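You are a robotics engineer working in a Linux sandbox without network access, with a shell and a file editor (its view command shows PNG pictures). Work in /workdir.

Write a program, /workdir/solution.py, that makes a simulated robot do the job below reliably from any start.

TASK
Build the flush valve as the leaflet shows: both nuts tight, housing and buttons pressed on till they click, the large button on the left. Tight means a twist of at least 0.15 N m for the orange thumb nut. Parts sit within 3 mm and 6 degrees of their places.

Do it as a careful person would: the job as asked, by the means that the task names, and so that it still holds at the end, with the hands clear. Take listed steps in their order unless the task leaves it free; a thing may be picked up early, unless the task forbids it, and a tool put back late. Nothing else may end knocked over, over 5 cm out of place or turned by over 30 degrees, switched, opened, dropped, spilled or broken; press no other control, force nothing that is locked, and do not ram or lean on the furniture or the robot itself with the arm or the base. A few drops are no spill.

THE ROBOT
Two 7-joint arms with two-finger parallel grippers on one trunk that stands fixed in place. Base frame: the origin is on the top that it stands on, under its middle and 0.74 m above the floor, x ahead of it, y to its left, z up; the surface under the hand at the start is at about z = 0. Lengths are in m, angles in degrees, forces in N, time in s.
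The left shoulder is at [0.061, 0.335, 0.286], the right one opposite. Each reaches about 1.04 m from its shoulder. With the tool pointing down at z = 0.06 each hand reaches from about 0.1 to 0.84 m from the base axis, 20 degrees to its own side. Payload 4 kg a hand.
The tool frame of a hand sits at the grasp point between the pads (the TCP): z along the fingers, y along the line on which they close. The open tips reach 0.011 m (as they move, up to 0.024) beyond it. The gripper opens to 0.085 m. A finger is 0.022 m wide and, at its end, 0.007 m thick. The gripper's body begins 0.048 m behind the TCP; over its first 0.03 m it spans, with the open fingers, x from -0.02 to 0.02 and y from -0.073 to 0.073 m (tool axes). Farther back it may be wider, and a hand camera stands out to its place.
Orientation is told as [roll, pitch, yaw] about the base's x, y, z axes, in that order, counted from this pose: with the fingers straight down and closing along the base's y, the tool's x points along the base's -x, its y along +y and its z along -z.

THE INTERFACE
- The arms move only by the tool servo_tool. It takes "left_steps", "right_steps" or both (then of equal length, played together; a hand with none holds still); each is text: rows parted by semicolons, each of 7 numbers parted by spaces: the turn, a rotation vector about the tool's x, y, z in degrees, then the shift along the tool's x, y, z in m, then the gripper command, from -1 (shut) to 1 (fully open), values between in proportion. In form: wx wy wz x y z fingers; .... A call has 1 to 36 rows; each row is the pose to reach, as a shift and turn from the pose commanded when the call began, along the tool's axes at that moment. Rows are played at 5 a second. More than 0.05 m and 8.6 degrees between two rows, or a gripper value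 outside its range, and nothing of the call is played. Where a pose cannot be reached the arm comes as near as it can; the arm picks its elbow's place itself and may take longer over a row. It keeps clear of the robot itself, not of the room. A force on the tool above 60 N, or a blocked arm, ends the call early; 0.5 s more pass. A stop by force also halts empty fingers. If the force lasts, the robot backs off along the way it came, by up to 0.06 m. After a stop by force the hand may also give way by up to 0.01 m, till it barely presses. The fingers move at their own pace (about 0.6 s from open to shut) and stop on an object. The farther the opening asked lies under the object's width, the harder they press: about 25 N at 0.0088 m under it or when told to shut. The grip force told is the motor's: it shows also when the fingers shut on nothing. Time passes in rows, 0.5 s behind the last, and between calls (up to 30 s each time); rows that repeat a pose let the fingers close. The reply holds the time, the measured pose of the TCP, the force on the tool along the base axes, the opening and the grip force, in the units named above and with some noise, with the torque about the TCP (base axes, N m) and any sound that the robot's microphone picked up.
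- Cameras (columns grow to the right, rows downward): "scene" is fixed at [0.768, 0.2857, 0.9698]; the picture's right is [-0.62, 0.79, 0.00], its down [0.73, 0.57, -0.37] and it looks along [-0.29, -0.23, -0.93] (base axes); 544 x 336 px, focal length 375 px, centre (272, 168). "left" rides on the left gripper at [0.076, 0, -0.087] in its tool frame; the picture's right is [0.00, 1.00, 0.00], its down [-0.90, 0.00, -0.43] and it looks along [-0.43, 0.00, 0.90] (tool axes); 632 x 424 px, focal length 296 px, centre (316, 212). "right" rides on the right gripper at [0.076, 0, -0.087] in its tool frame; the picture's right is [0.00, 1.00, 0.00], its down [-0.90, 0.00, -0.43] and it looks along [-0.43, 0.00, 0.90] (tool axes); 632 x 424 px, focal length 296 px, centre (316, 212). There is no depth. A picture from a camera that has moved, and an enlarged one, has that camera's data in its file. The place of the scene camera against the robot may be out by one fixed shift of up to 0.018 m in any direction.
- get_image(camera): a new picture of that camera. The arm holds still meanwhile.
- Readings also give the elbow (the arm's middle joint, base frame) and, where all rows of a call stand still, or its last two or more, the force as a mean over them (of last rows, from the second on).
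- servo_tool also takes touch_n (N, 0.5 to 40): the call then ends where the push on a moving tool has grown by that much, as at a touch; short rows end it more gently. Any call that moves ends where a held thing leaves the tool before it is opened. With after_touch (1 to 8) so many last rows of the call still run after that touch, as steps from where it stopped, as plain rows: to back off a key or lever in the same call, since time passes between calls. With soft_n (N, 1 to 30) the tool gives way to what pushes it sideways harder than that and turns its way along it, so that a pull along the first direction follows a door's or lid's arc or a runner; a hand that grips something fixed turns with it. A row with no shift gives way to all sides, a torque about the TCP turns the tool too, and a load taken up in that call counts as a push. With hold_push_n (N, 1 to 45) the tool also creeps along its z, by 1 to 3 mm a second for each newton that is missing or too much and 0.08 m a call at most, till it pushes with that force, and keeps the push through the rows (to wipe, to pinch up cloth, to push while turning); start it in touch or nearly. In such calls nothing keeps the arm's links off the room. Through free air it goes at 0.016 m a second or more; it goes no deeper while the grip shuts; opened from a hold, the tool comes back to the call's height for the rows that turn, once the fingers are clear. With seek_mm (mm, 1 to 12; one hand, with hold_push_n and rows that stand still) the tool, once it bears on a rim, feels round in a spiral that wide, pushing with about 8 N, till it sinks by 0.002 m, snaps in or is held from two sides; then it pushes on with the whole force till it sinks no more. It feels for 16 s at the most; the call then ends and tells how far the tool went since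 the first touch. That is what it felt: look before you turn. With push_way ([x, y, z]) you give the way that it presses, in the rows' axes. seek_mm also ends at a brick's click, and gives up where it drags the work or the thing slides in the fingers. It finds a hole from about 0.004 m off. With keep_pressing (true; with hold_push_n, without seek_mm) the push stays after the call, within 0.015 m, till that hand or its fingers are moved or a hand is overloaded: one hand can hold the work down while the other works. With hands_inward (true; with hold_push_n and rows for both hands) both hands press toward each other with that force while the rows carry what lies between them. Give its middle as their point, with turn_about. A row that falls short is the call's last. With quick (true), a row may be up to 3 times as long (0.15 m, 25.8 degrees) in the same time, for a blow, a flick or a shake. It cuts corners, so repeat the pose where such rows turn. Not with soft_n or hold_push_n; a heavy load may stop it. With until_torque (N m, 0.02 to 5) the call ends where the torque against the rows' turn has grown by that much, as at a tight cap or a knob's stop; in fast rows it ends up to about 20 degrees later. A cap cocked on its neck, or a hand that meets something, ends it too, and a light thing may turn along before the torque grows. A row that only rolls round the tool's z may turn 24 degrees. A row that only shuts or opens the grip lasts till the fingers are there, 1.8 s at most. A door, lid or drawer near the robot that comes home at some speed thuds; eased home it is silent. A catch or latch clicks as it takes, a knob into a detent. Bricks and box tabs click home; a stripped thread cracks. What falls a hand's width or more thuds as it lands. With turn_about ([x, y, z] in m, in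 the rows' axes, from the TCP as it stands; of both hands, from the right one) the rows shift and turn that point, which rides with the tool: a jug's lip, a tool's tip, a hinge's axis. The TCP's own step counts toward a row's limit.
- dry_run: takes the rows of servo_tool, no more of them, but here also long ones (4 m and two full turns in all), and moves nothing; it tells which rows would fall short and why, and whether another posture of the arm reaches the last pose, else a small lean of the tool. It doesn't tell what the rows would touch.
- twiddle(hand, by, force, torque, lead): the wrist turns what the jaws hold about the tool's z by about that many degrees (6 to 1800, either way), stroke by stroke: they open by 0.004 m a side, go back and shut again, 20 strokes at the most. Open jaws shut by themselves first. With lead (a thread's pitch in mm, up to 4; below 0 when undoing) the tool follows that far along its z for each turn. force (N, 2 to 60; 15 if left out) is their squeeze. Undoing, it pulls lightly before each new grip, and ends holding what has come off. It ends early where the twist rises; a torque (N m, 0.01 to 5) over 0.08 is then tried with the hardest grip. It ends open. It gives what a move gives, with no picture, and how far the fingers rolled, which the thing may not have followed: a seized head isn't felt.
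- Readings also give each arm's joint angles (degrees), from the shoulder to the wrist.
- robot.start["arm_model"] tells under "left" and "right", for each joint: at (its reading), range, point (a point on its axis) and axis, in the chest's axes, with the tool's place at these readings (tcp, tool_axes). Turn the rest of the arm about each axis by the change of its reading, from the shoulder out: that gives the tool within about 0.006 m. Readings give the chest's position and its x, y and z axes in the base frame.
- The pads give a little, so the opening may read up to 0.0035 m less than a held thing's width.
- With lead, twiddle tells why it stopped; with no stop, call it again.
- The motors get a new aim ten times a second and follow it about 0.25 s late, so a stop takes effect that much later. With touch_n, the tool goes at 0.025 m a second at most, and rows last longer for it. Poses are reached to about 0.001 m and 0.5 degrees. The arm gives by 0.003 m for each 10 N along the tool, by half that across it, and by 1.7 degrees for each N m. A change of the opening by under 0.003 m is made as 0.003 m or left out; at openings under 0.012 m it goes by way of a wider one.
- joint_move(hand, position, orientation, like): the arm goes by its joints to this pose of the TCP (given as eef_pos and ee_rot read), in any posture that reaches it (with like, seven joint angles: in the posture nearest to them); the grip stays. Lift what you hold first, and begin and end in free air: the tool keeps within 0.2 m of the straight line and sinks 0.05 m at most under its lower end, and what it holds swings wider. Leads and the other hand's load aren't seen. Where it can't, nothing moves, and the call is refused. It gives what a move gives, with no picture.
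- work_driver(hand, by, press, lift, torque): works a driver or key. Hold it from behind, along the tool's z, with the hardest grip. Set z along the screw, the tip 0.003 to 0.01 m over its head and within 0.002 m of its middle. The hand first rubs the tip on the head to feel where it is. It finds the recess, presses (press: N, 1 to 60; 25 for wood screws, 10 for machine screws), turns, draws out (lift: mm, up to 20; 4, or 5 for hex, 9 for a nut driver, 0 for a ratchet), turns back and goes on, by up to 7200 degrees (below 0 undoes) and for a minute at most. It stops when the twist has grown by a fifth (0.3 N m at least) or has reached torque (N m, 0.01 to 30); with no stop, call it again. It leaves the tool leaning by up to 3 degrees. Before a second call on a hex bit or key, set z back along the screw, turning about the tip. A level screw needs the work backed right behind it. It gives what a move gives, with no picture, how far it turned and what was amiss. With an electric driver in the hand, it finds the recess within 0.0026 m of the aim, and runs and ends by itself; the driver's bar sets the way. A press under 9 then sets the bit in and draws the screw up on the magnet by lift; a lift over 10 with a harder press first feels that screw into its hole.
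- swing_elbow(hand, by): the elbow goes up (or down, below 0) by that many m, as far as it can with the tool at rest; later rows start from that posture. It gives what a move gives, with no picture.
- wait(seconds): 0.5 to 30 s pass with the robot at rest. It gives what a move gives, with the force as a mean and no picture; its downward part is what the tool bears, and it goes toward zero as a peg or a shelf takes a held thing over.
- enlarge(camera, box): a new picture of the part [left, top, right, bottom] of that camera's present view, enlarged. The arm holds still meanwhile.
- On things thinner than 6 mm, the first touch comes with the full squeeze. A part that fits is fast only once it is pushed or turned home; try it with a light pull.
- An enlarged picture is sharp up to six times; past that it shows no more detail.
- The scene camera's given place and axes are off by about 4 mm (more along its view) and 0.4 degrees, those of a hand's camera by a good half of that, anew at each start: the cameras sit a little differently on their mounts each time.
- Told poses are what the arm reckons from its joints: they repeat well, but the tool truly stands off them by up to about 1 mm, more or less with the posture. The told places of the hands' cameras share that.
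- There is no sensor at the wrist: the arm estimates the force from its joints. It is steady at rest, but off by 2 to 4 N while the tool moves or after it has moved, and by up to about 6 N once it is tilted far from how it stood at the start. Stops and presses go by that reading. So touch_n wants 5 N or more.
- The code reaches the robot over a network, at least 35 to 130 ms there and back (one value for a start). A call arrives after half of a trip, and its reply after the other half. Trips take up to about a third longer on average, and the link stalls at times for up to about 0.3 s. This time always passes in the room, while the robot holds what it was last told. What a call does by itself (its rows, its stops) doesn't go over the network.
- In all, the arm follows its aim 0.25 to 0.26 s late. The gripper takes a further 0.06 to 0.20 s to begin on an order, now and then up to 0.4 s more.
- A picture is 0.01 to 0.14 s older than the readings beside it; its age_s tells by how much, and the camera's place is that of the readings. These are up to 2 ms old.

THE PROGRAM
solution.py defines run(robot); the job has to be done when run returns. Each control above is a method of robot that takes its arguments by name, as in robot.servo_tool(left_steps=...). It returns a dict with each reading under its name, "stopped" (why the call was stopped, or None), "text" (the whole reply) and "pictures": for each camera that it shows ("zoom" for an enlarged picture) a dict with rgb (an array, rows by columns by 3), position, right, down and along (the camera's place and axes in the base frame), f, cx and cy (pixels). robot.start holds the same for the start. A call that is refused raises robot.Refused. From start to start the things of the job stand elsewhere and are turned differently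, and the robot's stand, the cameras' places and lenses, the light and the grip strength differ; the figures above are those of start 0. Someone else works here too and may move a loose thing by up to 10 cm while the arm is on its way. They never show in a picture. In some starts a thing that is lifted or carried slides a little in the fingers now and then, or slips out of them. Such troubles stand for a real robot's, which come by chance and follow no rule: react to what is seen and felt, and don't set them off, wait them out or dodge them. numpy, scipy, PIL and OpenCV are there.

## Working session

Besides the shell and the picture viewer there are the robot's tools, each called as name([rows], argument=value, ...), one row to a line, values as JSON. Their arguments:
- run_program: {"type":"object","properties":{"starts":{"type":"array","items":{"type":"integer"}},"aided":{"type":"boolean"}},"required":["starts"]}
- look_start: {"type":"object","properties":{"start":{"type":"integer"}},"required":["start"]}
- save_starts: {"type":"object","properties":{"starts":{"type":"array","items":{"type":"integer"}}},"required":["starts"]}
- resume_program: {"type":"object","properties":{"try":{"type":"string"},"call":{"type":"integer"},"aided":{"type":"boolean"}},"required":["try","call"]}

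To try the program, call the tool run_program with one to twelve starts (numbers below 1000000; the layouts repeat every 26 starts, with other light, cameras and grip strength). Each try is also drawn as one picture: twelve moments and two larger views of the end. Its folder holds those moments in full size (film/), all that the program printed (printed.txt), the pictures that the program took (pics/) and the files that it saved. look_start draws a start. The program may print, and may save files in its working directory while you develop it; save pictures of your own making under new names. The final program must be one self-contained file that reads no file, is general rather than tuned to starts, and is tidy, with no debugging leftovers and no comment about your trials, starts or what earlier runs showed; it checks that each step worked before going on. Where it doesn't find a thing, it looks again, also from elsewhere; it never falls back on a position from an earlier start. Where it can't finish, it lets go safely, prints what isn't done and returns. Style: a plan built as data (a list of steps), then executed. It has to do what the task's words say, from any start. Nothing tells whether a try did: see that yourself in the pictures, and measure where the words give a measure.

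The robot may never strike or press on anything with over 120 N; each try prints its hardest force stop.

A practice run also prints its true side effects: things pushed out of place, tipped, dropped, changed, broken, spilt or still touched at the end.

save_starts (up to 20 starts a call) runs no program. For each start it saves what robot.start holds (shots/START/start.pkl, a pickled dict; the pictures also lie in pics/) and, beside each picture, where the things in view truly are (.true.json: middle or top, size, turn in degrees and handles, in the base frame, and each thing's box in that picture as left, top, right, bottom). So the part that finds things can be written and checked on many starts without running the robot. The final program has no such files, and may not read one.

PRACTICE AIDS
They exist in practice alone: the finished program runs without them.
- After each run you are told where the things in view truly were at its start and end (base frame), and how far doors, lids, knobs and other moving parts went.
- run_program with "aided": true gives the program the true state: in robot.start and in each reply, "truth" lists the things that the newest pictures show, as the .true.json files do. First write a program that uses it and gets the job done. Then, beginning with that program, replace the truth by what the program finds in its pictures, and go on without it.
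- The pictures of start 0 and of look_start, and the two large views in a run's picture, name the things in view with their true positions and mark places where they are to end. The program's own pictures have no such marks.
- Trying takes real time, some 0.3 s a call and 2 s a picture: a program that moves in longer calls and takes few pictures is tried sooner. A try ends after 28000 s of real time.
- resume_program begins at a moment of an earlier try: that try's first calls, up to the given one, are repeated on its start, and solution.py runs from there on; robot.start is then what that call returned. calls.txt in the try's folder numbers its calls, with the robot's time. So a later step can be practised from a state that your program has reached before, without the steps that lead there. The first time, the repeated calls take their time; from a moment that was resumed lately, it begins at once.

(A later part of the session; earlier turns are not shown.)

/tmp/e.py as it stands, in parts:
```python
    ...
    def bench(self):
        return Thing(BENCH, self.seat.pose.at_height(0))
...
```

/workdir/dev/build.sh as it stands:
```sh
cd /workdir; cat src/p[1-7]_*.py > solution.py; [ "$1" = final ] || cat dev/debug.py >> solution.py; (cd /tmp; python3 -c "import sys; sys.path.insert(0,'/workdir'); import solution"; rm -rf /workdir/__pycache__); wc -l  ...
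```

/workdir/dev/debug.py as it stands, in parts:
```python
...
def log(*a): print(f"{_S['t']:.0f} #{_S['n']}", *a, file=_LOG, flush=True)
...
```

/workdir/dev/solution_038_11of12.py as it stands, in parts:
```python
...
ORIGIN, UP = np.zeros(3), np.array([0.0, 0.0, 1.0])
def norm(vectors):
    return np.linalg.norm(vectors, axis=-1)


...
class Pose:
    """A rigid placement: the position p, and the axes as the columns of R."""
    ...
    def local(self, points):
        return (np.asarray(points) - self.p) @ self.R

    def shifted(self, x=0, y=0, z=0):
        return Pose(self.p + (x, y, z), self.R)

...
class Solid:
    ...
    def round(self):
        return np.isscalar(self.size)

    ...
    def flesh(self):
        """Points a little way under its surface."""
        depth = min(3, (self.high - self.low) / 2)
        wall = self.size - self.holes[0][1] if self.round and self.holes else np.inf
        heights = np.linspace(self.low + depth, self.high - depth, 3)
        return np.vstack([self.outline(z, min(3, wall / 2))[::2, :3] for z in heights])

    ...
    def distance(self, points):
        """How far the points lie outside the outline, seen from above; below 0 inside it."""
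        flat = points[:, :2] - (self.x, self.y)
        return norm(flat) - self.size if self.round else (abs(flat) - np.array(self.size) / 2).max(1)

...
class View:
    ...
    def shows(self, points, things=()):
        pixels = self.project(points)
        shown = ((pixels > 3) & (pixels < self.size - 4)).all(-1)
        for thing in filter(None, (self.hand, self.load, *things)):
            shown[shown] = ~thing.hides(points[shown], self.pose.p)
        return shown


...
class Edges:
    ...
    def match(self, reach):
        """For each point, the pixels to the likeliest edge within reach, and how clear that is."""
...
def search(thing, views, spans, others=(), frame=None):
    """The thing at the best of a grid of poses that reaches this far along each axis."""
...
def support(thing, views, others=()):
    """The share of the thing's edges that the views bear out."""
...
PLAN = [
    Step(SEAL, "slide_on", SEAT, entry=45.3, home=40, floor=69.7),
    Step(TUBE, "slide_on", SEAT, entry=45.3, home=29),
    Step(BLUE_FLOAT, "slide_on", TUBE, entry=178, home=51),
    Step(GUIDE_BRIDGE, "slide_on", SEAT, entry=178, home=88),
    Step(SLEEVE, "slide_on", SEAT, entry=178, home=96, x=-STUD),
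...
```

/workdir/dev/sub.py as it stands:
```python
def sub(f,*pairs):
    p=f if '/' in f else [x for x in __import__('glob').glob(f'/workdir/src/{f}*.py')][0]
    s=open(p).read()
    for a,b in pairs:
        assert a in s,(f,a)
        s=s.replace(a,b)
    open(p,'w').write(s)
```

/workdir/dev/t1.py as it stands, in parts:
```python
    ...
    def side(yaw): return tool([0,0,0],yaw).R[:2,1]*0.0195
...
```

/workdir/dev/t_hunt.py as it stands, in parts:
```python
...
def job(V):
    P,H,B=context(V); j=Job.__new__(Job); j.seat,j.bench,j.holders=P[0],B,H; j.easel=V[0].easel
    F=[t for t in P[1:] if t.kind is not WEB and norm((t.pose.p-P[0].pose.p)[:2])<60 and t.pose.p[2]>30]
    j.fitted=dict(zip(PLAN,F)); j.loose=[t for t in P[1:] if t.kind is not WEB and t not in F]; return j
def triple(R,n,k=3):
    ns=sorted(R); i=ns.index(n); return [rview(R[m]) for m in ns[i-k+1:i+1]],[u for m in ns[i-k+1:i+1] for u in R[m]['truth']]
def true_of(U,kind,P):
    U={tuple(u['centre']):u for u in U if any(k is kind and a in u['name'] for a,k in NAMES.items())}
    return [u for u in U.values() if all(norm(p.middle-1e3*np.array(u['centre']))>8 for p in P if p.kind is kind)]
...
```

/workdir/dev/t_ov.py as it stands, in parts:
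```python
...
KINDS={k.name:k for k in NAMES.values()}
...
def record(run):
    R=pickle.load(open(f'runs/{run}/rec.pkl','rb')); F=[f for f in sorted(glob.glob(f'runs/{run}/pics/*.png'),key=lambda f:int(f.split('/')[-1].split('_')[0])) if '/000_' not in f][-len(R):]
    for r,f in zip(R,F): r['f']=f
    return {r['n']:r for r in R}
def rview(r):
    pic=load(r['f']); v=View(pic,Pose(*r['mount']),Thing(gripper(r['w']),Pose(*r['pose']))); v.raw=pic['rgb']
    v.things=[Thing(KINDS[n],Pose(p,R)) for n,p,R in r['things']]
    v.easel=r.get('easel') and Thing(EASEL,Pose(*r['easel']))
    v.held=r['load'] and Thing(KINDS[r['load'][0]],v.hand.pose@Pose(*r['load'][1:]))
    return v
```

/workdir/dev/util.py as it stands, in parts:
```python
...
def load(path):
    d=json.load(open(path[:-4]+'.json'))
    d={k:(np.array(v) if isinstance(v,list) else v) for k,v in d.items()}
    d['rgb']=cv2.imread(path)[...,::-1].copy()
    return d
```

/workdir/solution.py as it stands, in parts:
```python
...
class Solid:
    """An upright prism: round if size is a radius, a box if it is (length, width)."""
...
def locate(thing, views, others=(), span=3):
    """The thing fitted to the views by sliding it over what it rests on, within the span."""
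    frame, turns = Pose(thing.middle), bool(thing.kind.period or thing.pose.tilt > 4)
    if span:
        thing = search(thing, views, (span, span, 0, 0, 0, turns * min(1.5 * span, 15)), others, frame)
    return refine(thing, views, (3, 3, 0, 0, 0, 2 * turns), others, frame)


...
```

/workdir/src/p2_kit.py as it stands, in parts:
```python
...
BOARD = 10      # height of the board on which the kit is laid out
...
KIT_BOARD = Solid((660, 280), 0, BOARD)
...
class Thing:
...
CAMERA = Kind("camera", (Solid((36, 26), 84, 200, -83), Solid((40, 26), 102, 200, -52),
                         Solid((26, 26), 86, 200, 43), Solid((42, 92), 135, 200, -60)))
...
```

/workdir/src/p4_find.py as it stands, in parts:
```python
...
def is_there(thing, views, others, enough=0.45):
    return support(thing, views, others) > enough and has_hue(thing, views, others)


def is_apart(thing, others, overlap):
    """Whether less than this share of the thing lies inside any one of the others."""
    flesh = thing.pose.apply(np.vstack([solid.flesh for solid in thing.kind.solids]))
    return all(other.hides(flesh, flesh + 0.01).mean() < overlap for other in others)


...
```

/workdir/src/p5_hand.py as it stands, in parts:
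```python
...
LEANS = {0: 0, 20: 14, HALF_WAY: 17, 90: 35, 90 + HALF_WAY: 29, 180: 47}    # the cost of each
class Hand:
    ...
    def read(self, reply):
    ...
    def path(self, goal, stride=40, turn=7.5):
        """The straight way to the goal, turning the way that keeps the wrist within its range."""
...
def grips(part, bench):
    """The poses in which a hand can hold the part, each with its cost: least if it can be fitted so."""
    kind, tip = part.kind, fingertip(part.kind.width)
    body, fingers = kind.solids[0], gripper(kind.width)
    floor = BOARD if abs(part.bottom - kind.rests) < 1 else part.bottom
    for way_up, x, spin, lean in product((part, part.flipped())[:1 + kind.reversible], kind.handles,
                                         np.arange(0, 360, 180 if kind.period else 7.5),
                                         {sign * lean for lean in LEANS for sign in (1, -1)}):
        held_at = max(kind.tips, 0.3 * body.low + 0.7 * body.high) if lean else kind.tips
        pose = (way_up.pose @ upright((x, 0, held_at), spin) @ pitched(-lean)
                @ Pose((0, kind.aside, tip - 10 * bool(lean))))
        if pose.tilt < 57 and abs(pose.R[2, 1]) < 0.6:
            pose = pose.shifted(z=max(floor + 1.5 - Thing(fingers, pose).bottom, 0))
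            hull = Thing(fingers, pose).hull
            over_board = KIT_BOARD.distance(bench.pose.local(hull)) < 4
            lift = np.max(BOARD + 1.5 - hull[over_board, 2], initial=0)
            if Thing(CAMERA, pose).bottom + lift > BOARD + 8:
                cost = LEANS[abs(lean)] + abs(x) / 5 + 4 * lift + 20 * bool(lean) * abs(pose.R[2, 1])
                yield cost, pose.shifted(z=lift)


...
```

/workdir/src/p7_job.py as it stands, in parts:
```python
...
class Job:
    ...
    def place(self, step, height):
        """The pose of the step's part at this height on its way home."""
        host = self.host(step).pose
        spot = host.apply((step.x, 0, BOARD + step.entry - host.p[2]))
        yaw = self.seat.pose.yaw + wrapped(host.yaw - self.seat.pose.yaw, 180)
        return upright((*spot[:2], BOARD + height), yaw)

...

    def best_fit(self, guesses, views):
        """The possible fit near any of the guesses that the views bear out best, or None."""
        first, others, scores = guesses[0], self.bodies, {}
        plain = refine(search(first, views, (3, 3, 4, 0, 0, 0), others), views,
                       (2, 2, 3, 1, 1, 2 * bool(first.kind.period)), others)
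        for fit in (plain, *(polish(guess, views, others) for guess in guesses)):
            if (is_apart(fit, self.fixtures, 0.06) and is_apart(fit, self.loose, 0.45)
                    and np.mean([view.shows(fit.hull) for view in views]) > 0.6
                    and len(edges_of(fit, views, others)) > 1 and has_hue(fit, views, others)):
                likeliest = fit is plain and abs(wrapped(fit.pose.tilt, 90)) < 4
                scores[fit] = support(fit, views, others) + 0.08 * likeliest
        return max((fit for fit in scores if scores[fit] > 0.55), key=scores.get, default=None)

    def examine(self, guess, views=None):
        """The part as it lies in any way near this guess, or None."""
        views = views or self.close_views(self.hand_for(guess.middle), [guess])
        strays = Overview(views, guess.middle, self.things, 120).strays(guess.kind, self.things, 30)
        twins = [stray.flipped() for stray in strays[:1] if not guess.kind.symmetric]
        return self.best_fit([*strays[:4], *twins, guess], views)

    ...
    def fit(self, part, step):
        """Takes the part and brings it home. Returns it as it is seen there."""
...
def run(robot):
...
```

```bash
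cd /workdir && for s in 122; do echo == $s; awk '/DROP thumb nut/{f=1} f&&/DROP/&&!/thumb nut/{f=0} f' runs/041_start$s/log.txt | grep "DROP\|HUNTED\|chose\|examine\|! take\|! fit\|grip \|LAID\|load " | grep -v "! take_hold" | cut -c1-165 | head -44; done; grep -h DROP runs/041_start12*/log.txt
```

```text
== 122
231 #119 DROP thumb nut foot [270.7  98.7   0.3]
236 #122   ! fit Setback('dropped for practice')
267 #140   examine thumb nut at [271.5  63.6  15.3] tilt 179.6 err [-0.5 -0.4 -0.7] truetilt 180 for [271.5  63.5   7.9]
267 #140 HUNTED thumb nut at [271.5  63.6  15.3] tilt 179.6 err [-0.5 -0.4 -0.7] truetilt 180
267 #140   chose [277.5  72.1  25.2] room 102/-114 yaw 55 tilt 48 lean 132 gap 3.0
294 #152   grip thumb nut yaw 54 [  0.9  -0.  -14.3]
297 #155   load thumb nut moved [0.2 0.1 0.2] 132.1 true [-0.8  0.   0.3] 180 w 26.4
297 #155   ! fit Setback('the thumb nut has to be stood up first')
312 #162 LAID at [548.7 171.2  35.1]
326 #174   examine thumb nut at [548.6 177.1  23.4] tilt 91.0 err [-0.3 -0.9 -0.7] truetilt 90 for [548.6 189.3  25.2]
326 #174   chose [550.  180.2  39.2] room -3/87 yaw 270 tilt 42 lean 132 gap 10.4
358 #188   grip thumb nut yaw -91 [11.9  0.5 -9.7]
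360 #191   load thumb nut moved [ 0.   0.1 -0.4] 131.7 true [-0.   1.8 -0.3] 90 w 26.8
360 #191   ! fit Setback('the thumb nut has to be stood up first')
372 #196 LAID at [ 548.4 -241.7   39.1]
387 #208   examine thumb nut at [ 551.9 -244.7   21.8] tilt 91.1 err [-2.2  0.3 -2.3] truetilt 90 for [ 548.6 -235.9   23.6]
387 #208   chose [ 552.8 -221.7   37.9] room 102/5 yaw 91 tilt 50 lean 42 gap 8.5
412 #219   grip thumb nut yaw 91 [ -3.1  -0.8 -28. ]
415 #222   load thumb nut moved [0.5 0.2 0.6] 41.8 true [-0.5  0.5  2. ] 91 w 26.0
415 #222   ! fit Setback('the thumb nut has to be stood up first')
460 #246   examine thumb nut at [475.5 161.6  21.3] tilt 1.3 err [ 0.7 -0.3 11.3] truetilt 0 for [478.9 165.3  21.8]
460 #246 HUNTED thumb nut at [475.5 161.6  21.3] tilt 1.3 err [ 0.7 -0.3 11.3] truetilt 0
460 #246   chose [475.7 161.7  48.4] room 118/5 yaw 180 tilt 0 lean 0 gap 8.7
481 #258   ! fit Setback('the fingers did not close on the thumb nut')
492 #269   examine thumb nut at [475.1 161.5  21.2] tilt 2.7 err [ 0.5 -0.5 11.2] truetilt 0 for [482.1 161.9  29.3]
492 #269   chose [475.5 161.5  48.3] room 118/5 yaw 150 tilt 0 lean 0 gap 8.5
512 #281   ! fit Setback('the fingers did not close on the thumb nut')
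524 #293   examine thumb nut at [475.2 161.7  21.6] tilt 2.7 err [ 0.5 -0.4 11.5] truetilt 0 for [481.2 159.   29.2]
524 #293   chose [475.5 161.6  48.6] room 118/5 yaw 210 tilt 0 lean 0 gap 8.4
545 #305   ! fit Setback('the fingers did not close on the thumb nut')
558 #317   examine thumb nut at [475.3 161.4  21.4] tilt 2.3 err [ 0.6 -0.5 11.4] truetilt 0 for [481.6 164.7  29.6]
558 #317   chose [475.6 161.5  48.5] room 118/5 yaw 120 tilt 0 lean 0 gap 8.2
578 #329   ! fit Setback('the fingers did not close on the thumb nut')
590 #341   examine thumb nut at [475.1 161.5  21.9] tilt 2.9 err [ 0.5 -0.5 11.9] truetilt 0 for [479.2 155.9  29.4]
590 #341   chose [475.5 161.5  49. ] room 118/5 yaw 240 tilt 0 lean 0 gap 8.1
612 #353   ! fit Setback('the fingers did not close on the thumb nut')
616 #356   chose [375.2 192.6  44.3] room 90/35 yaw 180 tilt 0 lean 0 gap 14.4
632 #368   grip large button yaw -180 [  0.2  -0.2 -34.7]
634 #371   load large button moved [-0.1  0.5  0.3] 0.1 true [-0.8 -0.5  0.3] 1 w 24.1
231 #119 DROP thumb nut foot [270.7  98.7   0.3]
642 #375 DROP large button foot [270.4  25.7   0.3]
1183 #682 DROP spacer sleeve foot [272.6 -59.1   0.3]
1316 #755 DROP small float foot [277.2 -40.    0.3]
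126 #67 DROP small button foot [278.1  83.9   0.3]
230 #132 DROP button housing end [556.3 484.    0. ]
1020 #359 DROP large button end [449.2 431.4   0. ]
1468 #642 DROP small float foot [297.9 -37.2   0.3]
1605 #718 DROP spacer sleeve front [615.2 -58.    0. ]
123 #66 DROP spacer sleeve end [ 524.9 -522.7    0. ]
689 #367 DROP small float end [593.8 407.2   0. ]
881 #460 DROP small button foot [311.9 -42.2   0.3]
988 #527 DROP thumb nut foot [316.1 -35.2   0.3]
1310 #713 DROP button housing wing [279.6 226.3   0. ]
125 #67 DROP button housing front [628.3 107.8   0. ]
611 #220 DROP small button foot [287.  189.9   0.3]
714 #286 DROP large button end [428.3 376.9   0. ]
1291 #617 DROP small float foot [299.5  93.7   0.3]
1402 #682 DROP spacer sleeve front [ 624.1 -271.4    0. ]
```

```bash
cd /workdir && cp -r src dev/src_v2f && python3 - <<'E'
import sys; sys.path.insert(0,'/workdir/dev')
from sub import sub
sub('p1',("heights = np.linspace(self.low + depth, self.high - depth, 3)","heights = np.linspace(self.low + depth, self.high - depth, 5)"))
sub('p7',('''            if (is_apart(fit, self.fixtures, 0.06) and is_apart(fit, self.loose, 0.45)
                    and np.mean([view.shows(fit.hull) for view in views]) > 0.6
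''','''            if (self.has_room(fit, views) and np.mean([view.shows(fit.hull) for view in views]) > 0.6
'''),('''    def best_fit(self, guesses, views):
''','''    def has_room(self, part, views):
        """Whether the part's place is free of the fixtures and of loose parts that still show there."""
        met = [thing for thing in self.loose if not is_apart(part, [thing], 0.06)]
        return is_apart(part, self.fixtures, 0.06) and not any(
            is_there(thing, views, self.fixtures) for thing in met)

    def best_fit(self, guesses, views):
'''))
sub('p5',('''            pose = pose.shifted(z=max(floor + 1.5 - Thing(fingers, pose).bottom, 0))
            hull = Thing(fingers, pose).hull
            over_board = KIT_BOARD.distance(bench.pose.local(hull)) < 4
            lift = np.max(BOARD + 1.5 - hull[over_board, 2], initial=0)
            if Thing(CAMERA, pose).bottom + lift > BOARD + 8:
                cost = LEANS[abs(lean)] + abs(x) / 5 + 4 * lift + 20 * bool(lean) * abs(pose.R[2, 1])
                yield cost, pose.shifted(z=lift)
''','''            pose = pose.shifted(z=max(floor + 1.5 - Thing(fingers, pose).bottom, 0))
            hull = Thing(fingers, pose).hull
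            over_board = KIT_BOARD.distance(bench.pose.local(hull)) < 4
            lift = np.max(BOARD + 1.5 - hull[over_board, 2], initial=0)
            if Thing(CAMERA, pose).bottom + lift > BOARD + 8:
                cost = LEANS[abs(lean)] + abs(x) / 5 + 4 * lift + 45 * bool(lean) * abs(pose.R[2, 1])
                yield cost, pose.shifted(z=lift)
'''))
E
cat > dev/t_exam.py <<'E'
exec(open('dev/t_hunt.py').read().rsplit("if __name__",1)[0])
for a in sys.argv[1:]:
    run,*only=a.split(','); R=record(run)
    for l in open(f'runs/{run}/log.txt'):
        m=re.match(r'\d+ #(\d+)\s+examine (.*?) (at|NONE).*for \[(.*)\]',l)
        if not m or int(m[1]) not in R or (only and m[1] not in only): continue
        n,kind=int(m[1]),KINDS[m[2]]; V,U=triple(R,n); j=job(V); mid=np.array(m[4].split(),float)
        r=j.examine(Thing(kind,Pose(mid-UP*kind.height/2)),V)
        T=true_of(U,kind,j.loose); d=r and min([norm(r.middle-1e3*np.array(u['centre'])) for u in T],default=999)
        was=re.search(r'err \[(.*?)\]',l); was=was and norm(np.array(was[1].split(),float))
        print(run[4:],n,kind.name,'was',m[3] if m[3]=='NONE' else was and round(was),'now',r and f'{d:.0f} s{support(r,V,j.bodies):.2f} tilt {r.pose.tilt:.0f}',flush=True)
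E
(OMP_NUM_THREADS=1 timeout 240 python3 dev/t_exam.py 041_start125,298,322,343,367,391,413,436,491 041_start122,140,174,208,246,269 > /tmp/a.txt 2>&1 & OMP_NUM_THREADS=1 timeout 240 python3 dev/t_exam.py 041_start123,371,392,436,457,522 039_start119 041_start124 >/tmp/b.txt 2>&1; wait); cat /tmp/a.txt /tmp/b.txt
```

```text
start125 298 large button was 261 now None
start125 322 large button was 263 now 265 s0.61 tilt 19
start125 343 large button was 265 now 265 s0.70 tilt 22
start125 367 large button was 268 now 268 s0.67 tilt 22
start125 391 large button was 280 now 279 s0.60 tilt 12
start125 413 large button was 283 now None
start125 436 large button was 279 now 279 s0.64 tilt 18
start125 491 large button was 277 now 277 s0.52 tilt 0
start122 140 thumb nut was 1 now 1 s0.81 tilt 180
start122 174 thumb nut was 1 now 1 s0.80 tilt 91
start122 208 thumb nut was 3 now 3 s0.72 tilt 91
start122 246 thumb nut was 11 now None
start122 269 thumb nut was 11 now None
start123 371 large button was 200 now None
start123 392 large button was 201 now None
start123 436 large button was 203 now None
start123 457 large button was 200 now None
start123 522 large button was 197 now 199 s0.57 tilt 0
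start119 280 spacer sleeve was 1 now 1 s0.86 tilt 89
start119 315 spacer sleeve was 1 now 1 s0.88 tilt 91
start119 347 spacer sleeve was 2 now 2 s0.86 tilt 90
start119 380 spacer sleeve was 1 now 1 s0.90 tilt 0
start124 78 spacer sleeve was NONE now None
start124 96 spacer sleeve was NONE now None
start124 105 spacer sleeve was NONE now None
start124 114 spacer sleeve was NONE now None
start124 124 spacer sleeve was NONE now None
start124 133 spacer sleeve was NONE now None
start124 152 spacer sleeve was NONE now None
start124 162 spacer sleeve was NONE now None
start124 171 spacer sleeve was NONE now None
start124 180 spacer sleeve was NONE now None
start124 189 spacer sleeve was NONE now None
start124 209 spacer sleeve was NONE now None
start124 218 spacer sleeve was NONE now None
start124 227 spacer sleeve was NONE now None
```

```bash
cd /workdir && awk '/DROP large button/{f=1} f&&/DROP/&&!/large button/{f=0} f' runs/041_start122/log.txt | grep "DROP\|HUNTED\|examine" | cut -c1-135 | head -8; echo; awk '/DROP thumb nut/{f=1} f&&/DROP/&&!/thumb nut/{f=0} f' runs/041_start124/log.txt | grep "DROP\|HUNTED\|chose\|examine\|! fit\|grip \|LAID\|load \|servo" | cut -c1-150 | head -24; python3 - <<'E'
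import pickle
R=pickle.load(open('runs/041_start124/rec.pkl','rb')); last=None
for r in R:
    for u in r['truth']:
        if 'leaflet' in u['name'] and u['centre']!=last: last=u['centre']; print(r['n'],last)
E
```

```text
642 #375 DROP large button foot [270.4  25.7   0.3]
656 #387   examine large button at [399.  127.4  20.9] tilt 0.7 err [137.1  96.5  20.9] truetilt 0 for [374.9 192.7  21. ]
691 #408   examine large button at [399.9 127.   24.2] tilt 0.9 err [137.8  95.9  24.2] truetilt 0 for [398.8 126.1  31.9]
729 #432   examine large button at [399.6 112.9  21.4] tilt 0.6 err [137.7  81.9  21.4] truetilt 0 for [402.6 127.   35.2]
765 #451   examine large button at [429.2 171.8  20.2] tilt 13.4 err [167.9 138.3  19.9] truetilt 0 for [399.2 112.4  32.4]
804 #472   examine large button at [426.3 171.1  21. ] tilt 17.2 err [166.9 138.2  20.5] truetilt 0 for [430.2 169.4  30.9]
845 #494   examine large button at [425.2 171.4  21.5] tilt 19.2 err [166.2 138.4  20.9] truetilt 0 for [429.3 169.5  31.5]
879 #512   examine large button at [425.3 167.5  23. ] tilt 19.0 err [166.8 137.4  22.4] truetilt 0 for [429.3 169.7  31.9]

988 #527 DROP thumb nut foot [316.1 -35.2   0.3]
992 #530   ! fit Setback('dropped for practice')
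1023 #548   examine thumb nut at [316.9 -46.9  13.8] tilt 89.0 err [ 1.2 -0.2  0.9] truetilt 90 for [309.9 -50.8  12.8]
1023 #548 HUNTED thumb nut at [316.9 -46.9  13.8] tilt 89.0 err [ 1.2 -0.2  0.9] truetilt 90
1023 #548   chose [311.7 -44.   33.8] room 143/-76 yaw 214 tilt 51 lean 132 gap 0.1
1054 #558      servo_tool 10 [313.3 -41.7  34.4] F [ 2.1 -0.2  4.7]   
1056 #561   ! fit Setback('the fingers did not close on the thumb nut')
1068 #572   examine thumb nut at [302.1 -69.2  21.2] tilt 136.7 err [0.6 0.6 0.4] truetilt 136 for [312.5 -49.   13.9]
1068 #572   chose [292.4 -69.1  28.9] room 108/57 yaw 177 tilt 7 lean 132 gap 2.3
1087 #581      servo_tool 10 [293.7 -69.5  31. ] F [ 2.5 -0.2  5.5]   
1089 #584   grip thumb nut yaw 175 [-6.7 -1.9 -8.9]
1091 #587   load thumb nut moved [-0.8 -0.9  2. ] 142.3 true [ 1.1 -0.5 -0.6] 155 w 28.0
1091 #587   ! fit Setback('the thumb nut has to be stood up first')
1105 #592      servo_tool 6 [370.9 249.9  33.6] F [ 0.4 -1.5  3.3] the force on the tool changed   
1106 #593      servo_tool 6 [370.3 249.   33.4] F [ 0.4 -2.4  3.2] the force on the tool changed   
1107 #594      servo_tool 6 [370.3 249.   33.4] F [ 0.3 -2.1  3.5] the force on the tool changed   
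1107 #594 LAID at [370.3 249.   33.4]
1121 #606   examine thumb nut at [368.  247.3  23. ] tilt 89.5 err [ 0.4  0.4 -0.9] truetilt 90 for [369.4 240.3  24.8]
1121 #606   chose [371.9 224.8  35.9] room 40/220 yaw 280 tilt 48 lean 42 gap 8.2
1158 #617      servo_tool 10 [370.9 226.   35.5] F [ 1.3 -2.9 -1.9]   
1158 #619   ! fit Setback('the thumb nut is not where it was')
1175 #631   examine thumb nut at [367.9 247.4  23. ] tilt 89.3 err [ 0.2  0.5 -0.9] truetilt 90 for [368.5 240.4  23.1]
1175 #631   chose [371.8 225.   35.9] room 41/220 yaw 280 tilt 47 lean 42 gap 8.4
1202 #642      servo_tool 10 [370.7 226.4  35.5] F [ 2.  -2.9 -0.9]   
10 [0.2, -0.026, 0.133]
499 [0.199, -0.026, 0.133]
560 [0.191, -0.028, 0.133]
583 [0.187, -0.027, 0.133]
587 [0.185, -0.026, 0.133]
755 [0.178, -0.028, 0.133]
```

```bash
cd /workdir && cat dev/t_ins.py | head -30; cat > dev/t_hole.py <<'E'
exec(open('dev/t_hunt.py').read().rsplit("if __name__",1)[0])
for run in sys.argv[1:]:
    R=record(run)
    for l in open(f'runs/{run}/log.txt'):
        m=re.match(r'\d+ #(\d+)\s+inspect button housing \[',l)
        if not m: continue
        n=int(m[1]); V,U=triple(R,n); later=min(k for k in R if k>n); j=job([rview(R[later])])
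        for step in PLAN[-2:]:
            G=[Thing(step.kind,j.place(step,h)) for h in np.arange(step.home,step.entry+8,13)]
            r=j.best_fit(G,V) or j.examine(G[0],V)
            print(run,len(j.fitted),step.kind.name,r and (r.pose.p,round(r.pose.tilt),round(support(r,V,j.bodies),2)),flush=True)
E
(OMP_NUM_THREADS=1 timeout 200 python3 dev/t_hole.py 039_start110 039_start119 028_start6{4,5,6,7,8} 035_start10{4,5,6} > /tmp/a.txt 2>&1 & (OMP_NUM_THREADS=1 timeout 100 python3 dev/t_surv.py 028_start6{4,5,6,7,8,9} 035_start10{2,3}; OMP_NUM_THREADS=1 timeout 100 python3 dev/t_ins.py 039_start110 028_start6{4,5}) >/tmp/b.txt 2>&1; wait); cat /tmp/a.txt; cut -c1-260 /tmp/b.txt
```

```text
exec(open('dev/t_hunt.py').read().rsplit("if __name__",1)[0])
for run in sys.argv[1:]:
    R=record(run); L=open(f'runs/{run}/log.txt').read().split('\n'); out=[]; k=0
    for i,l in enumerate(L):
        m=re.match(r'\d+ #(\d+)   inspect ([a-z ]+) ',l)
        if not m: continue
        V,U=triple(R,int(m[1])); j=job(V); kind=KINDS[m[2].strip()]; st=PLAN[len(j.fitted)]
        if st.kind is not kind: print('skip',kind.name); continue
        if 'DONE' not in L[i+1] and (k:=k+1)>4: continue
        G=[Thing(st.kind,j.place(st,h)) for h in np.arange(st.home,st.entry+8,13)][:2]
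        f=j.best_fit(G,V)
        out.append(kind.name[:3]+kind.name[-3:]+('' if 'DONE' in L[i+1] else '(x)')+(f' {support(f,V,j.bodies):.2f}'+'~'*(not is_apart(f,j.valve,.02))+'!'*(not j.is_home(f,st)) if f else ' NONE'))
    print(run[-2:],' | '.join(out),flush=True)
039_start110 11 large button None
039_start110 11 small button None
039_start119 11 large button None
039_start119 11 small button None
028_start64 11 large button None
028_start64 11 small button None
028_start65 11 large button None
028_start65 11 small button None
028_start66 11 large button None
028_start66 11 small button None
Traceback (most recent call last):
  File "/workdir/dev/t_hole.py", line 9, in <module>
    G=[Thing(step.kind,j.place(step,h)) for h in np.arange(step.home,step.entry+8,13)]
                       ~~~~~~~^^^^^^^^
  File "<string>", line 52, in place
  File "<string>", line 48, in host
StopIteration
028_start64 13 17s ['large button 0.52/0.00', 'small button 0.35/0.00']
028_start65 13 22s ['large button 0.52/0.31', 'small button 0.54/0.00']
028_start66 13 18s ['large button 0.57/0.29', 'small button 0.52/0.00']
028_start67 13 21s ['large button 0.49/0.30', 'small button 0.46/0.00']
028_start68 13 20s ['large button 0.56/0.00', 'small button 0.50/0.00']
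10 seaeal 0.90 | oveube 0.79 | laroat 0.87 | guidge 0.87 | spaeve 0.83 | spaeve 0.82 | smaoat 0.87 | topdge 0.83 | thunut 0.76 | thunut 0.78 | buting 0.81 | larton 0.83 | smaton 0.84
64 seaeal 0.64 | oveube 0.66 | laroat 0.67 | guidge 0.66 | spaeve 0.63 | spaeve 0.59 | smaoat NONE | topdge 0.56 | thunut 0.58 | thunut 0.56 | buting 0.56 | larton 0.57 | smaton 0.58
65 seaeal 0.66 | oveube 0.63 | laroat 0.71 | guidge 0.63 | spaeve 0.60 | spaeve 0.59 | smaoat NONE | topdge 0.58 | thunut(x) NONE | thunut 0.60 | thunut 0.58 | buting 0.62 | larton 0.64 | smaton 0.63
```

```bash
cd /workdir && (OMP_NUM_THREADS=1 timeout 75 python3 dev/t_ins.py 039_start119 035_start10{4,5} > /tmp/a.txt 2>&1 & OMP_NUM_THREADS=1 timeout 75 python3 dev/t_ins.py 035_start10{6,9,3} >/tmp/b.txt 2>&1; wait); cut -c1-330 /tmp/a.txt /tmp/b.txt; sh dev/build.sh && cat dev/inject.py >> solution.py && python3 -m py_compile solution.py; rm -rf __pycache__
```

```text
19 seaeal 0.89 | oveube 0.79 | laroat 0.89 | guidge 0.85 | spaeve 0.84 | spaeve 0.85 | smaoat 0.89 | topdge 0.82 | thunut 0.82 | thunut 0.81 | buting 0.85 | larton 0.87 | smaton 0.86
04 seaeal 0.92 | oveube 0.84 | laroat 0.92 | guidge 0.92 | spaeve 0.88 | spaeve 0.87 | smaoat 0.85 | topdge 0.79 | thunut 0.83 | thunut(x) NONE | thunut 0.79 | buting(x) NONE | buting 0.77 | larton 0.77 | smaton 0.78
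06 seaeal 0.87 | oveube 0.83 | laroat 0.90 | guidge 0.81 | spaeve 0.86 | spaeve 0.84 | smaoat 0.90 | topdge 0.81 | thunut(x) NONE | thunut 0.80 | thunut 0.79 | buting(x) NONE | buting 0.84 | larton 0.88 | smaton 0.85
09 seaeal(x) NONE | seaeal(x) NONE | seaeal(x) NONE | seaeal 0.91 | oveube(x) NONE | oveube 0.82 | laroat 0.90 | guidge 0.88 | spaeve 0.86 | spaeve 0.88 | smaoat 0.84 | topdge 0.70 | thunut 0.77 | thunut 0.76 | buting 0.75 | larton 0.85 | smaton 0.83
1583 solution.py
```

```bash
cd /workdir && sh dev/build.sh final && diff dev/solution_038_11of12.py solution.py; awk 'length>115' solution.py; grep -n -i "practice\|debug\|truth\|start [0-9]\|trial\|open(" solution.py; python3 -m pyflakes solution.py 2>&1 | head
```

```text
1514 solution.py
163c163
<         heights = np.linspace(self.low + depth, self.high - depth, 3)
---
>         heights = np.linspace(self.low + depth, self.high - depth, 5)
268c268,271
< BENCH = Kind("board and free table", (KIT_BOARD, Solid((900, 390), -1, 0, y=-35)))     # round the seat
---
> BENCH = Kind("board and table", (KIT_BOARD, Solid((1200, 520), -1, 0, y=50)))      # round the seat
> LEAFLET = Kind("leaflet", (Solid((420, 328), -1, 0),))
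> LEAFLET_SLANT = 54
> EASEL = Kind("leaflet's stand", tuple(Solid((420, 41), -20, 2, y=y) for y in np.arange(-3.5, 4) * 41))
657c660
<         for thing in things:
---
>         for thing in (thing for thing in things if thing.pose.tilt < 5):
751c754,755
<         self.limbs, self.wrist_range = norm(np.diff(points, axis=0)), model["range"][5][1]
---
>         self.limbs = norm(np.diff(points, axis=0))
>         self.elbow_range, self.wrist_range = model["range"][3][1], model["range"][5][1]
804c808,810
<         return min(upper + fore - norm(arm).max(), 3 * (self.wrist_range - bend.max())) - 20
---
>         folded = np.sqrt(upper ** 2 + fore ** 2 + 2 * upper * fore * np.cos(np.radians(self.elbow_range)))
>         return min(upper + fore - norm(arm).max(), norm(arm).min() - folded,
>                    3 * (self.wrist_range - bend.max())) - 20
971c977
<                 cost = LEANS[abs(lean)] + abs(x) / 5 + 4 * lift + 20 * bool(lean) * abs(pose.R[2, 1])
---
>                 cost = LEANS[abs(lean)] + abs(x) / 5 + 4 * lift + 45 * bool(lean) * abs(pose.R[2, 1])
1038c1044
<         self.seat = self.bench = None
---
>         self.seat = self.bench = self.easel = None
1050a1057,1060
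>     def fixtures(self):
>         return [*filter(None, (self.bench, self.easel)), *self.valve]
> 
>     @property
1052c1062
<         return [self.bench, *self.valve, *self.loose]
---
>         return self.fixtures + self.loose
1086c1096
<         return max(max(thing.hull[:, 2].max() for thing in self.things) + 20 + hang, 235)
---
>         return max(max(thing.hull[:, 2].max() for thing in self.valve + self.loose) + 20 + hang, 235)
1117c1127
<         """Finds the seat and the parts on this hand's side, and sets its camera right by them."""
---
>         """Finds the seat and the parts on this side, sets the camera right by them, returns the wide views."""
1142a1153,1161
>         return views[-3:]
> 
>     def find_leaflet(self, views):
>         """Notes where the leaflet leans behind the board, to keep clear of it and of its pictures."""
>         behind = self.bench.pose @ Pose((0, KIT_BOARD.size[1], 133))
>         guess = Thing(LEAFLET, behind @ Pose(R=rotation([LEAFLET_SLANT, 0, 0])))
>         leaflet = locate(search(guess, views, (130, 45, 0, 0, 0, 9), self.things, behind), views, self.things, 6)
>         if support(leaflet, views, self.things) > 0.3:
>             self.easel = Thing(EASEL, leaflet.pose)
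1159a1179,1184
>     def has_room(self, part, views):
>         """Whether the part's place is free of the fixtures and of loose parts that still show there."""
>         met = [thing for thing in self.loose if not is_apart(part, [thing], 0.06)]
>         return is_apart(part, self.fixtures, 0.06) and not any(
>             is_there(thing, views, self.fixtures) for thing in met)
> 
1166,1167c1191
<             if (is_apart(fit, [self.bench, *self.valve], 0.06) and is_apart(fit, self.loose, 0.45)
<                     and np.mean([view.shows(fit.hull) for view in views]) > 0.6
---
>             if (self.has_room(fit, views) and np.mean([view.shows(fit.hull) for view in views]) > 0.6
1189c1213
<         places, tried = self.seat.pose.apply(list(product((-240, 0, 240), (-100, 70), [0]))), []
---
>         places, tried = self.seat.pose.apply(list(product((-375, -125, 125, 375), (-100, 70), [0]))), []
1312c1336
<             hand.withdraw()
---
>             hand.move(hand.aim.shifted(z=25), 10)
1480,1481c1504
<         job.survey(job.left)
<         job.survey(job.right)
---
>         job.find_leaflet(job.survey(job.left) + job.survey(job.right))
python3.13: No module named pyflakes
```

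```bash
cd /workdir && python3 - <<'E'
import sys; sys.path.insert(0,'/workdir/dev')
from sub import sub
sub('p2',("Solid((1200, 520), -1, 0, y=50)","Solid((1200, 470), -1, 0, y=25)"))
sub('p7',('''        """Finds the seat and the parts on this side, sets the camera right by them, returns the wide views."""
''','''        """Finds the seat and the parts on this hand's side, and sets its camera right by them.

        Returns the wide views of that side.
        """
'''),('''        leaflet = locate(search(guess, views, (130, 45, 0, 0, 0, 9), self.things, behind), views, self.things, 6)
''','''        guess = search(guess, views, (130, 45, 0, 0, 0, 9), self.things, behind)
        leaflet = locate(guess, views, self.things, 6)
'''))
E
sh dev/build.sh final && tail -15 solution.py && cp solution.py dev/solution_042.py && cp -r src dev/src_v2g
```

```text
1518 solution.py

def run(robot):
    job = Job(robot)
    try:
        job.find_leaflet(job.survey(job.left) + job.survey(job.right))
        for step in PLAN:
            job.carry_out(step)
        print("The valve is built.")
    except (Defeat, *job.setbacks) as trouble:
        missing = [step.kind.name for step in PLAN if step not in job.fitted]
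        print(f"Stopped: {trouble}. Not fitted: {', '.join(missing)}.")
    for hand in job.hands:
        with suppress(*job.setbacks):
            hand.release()
            hand.park()
```

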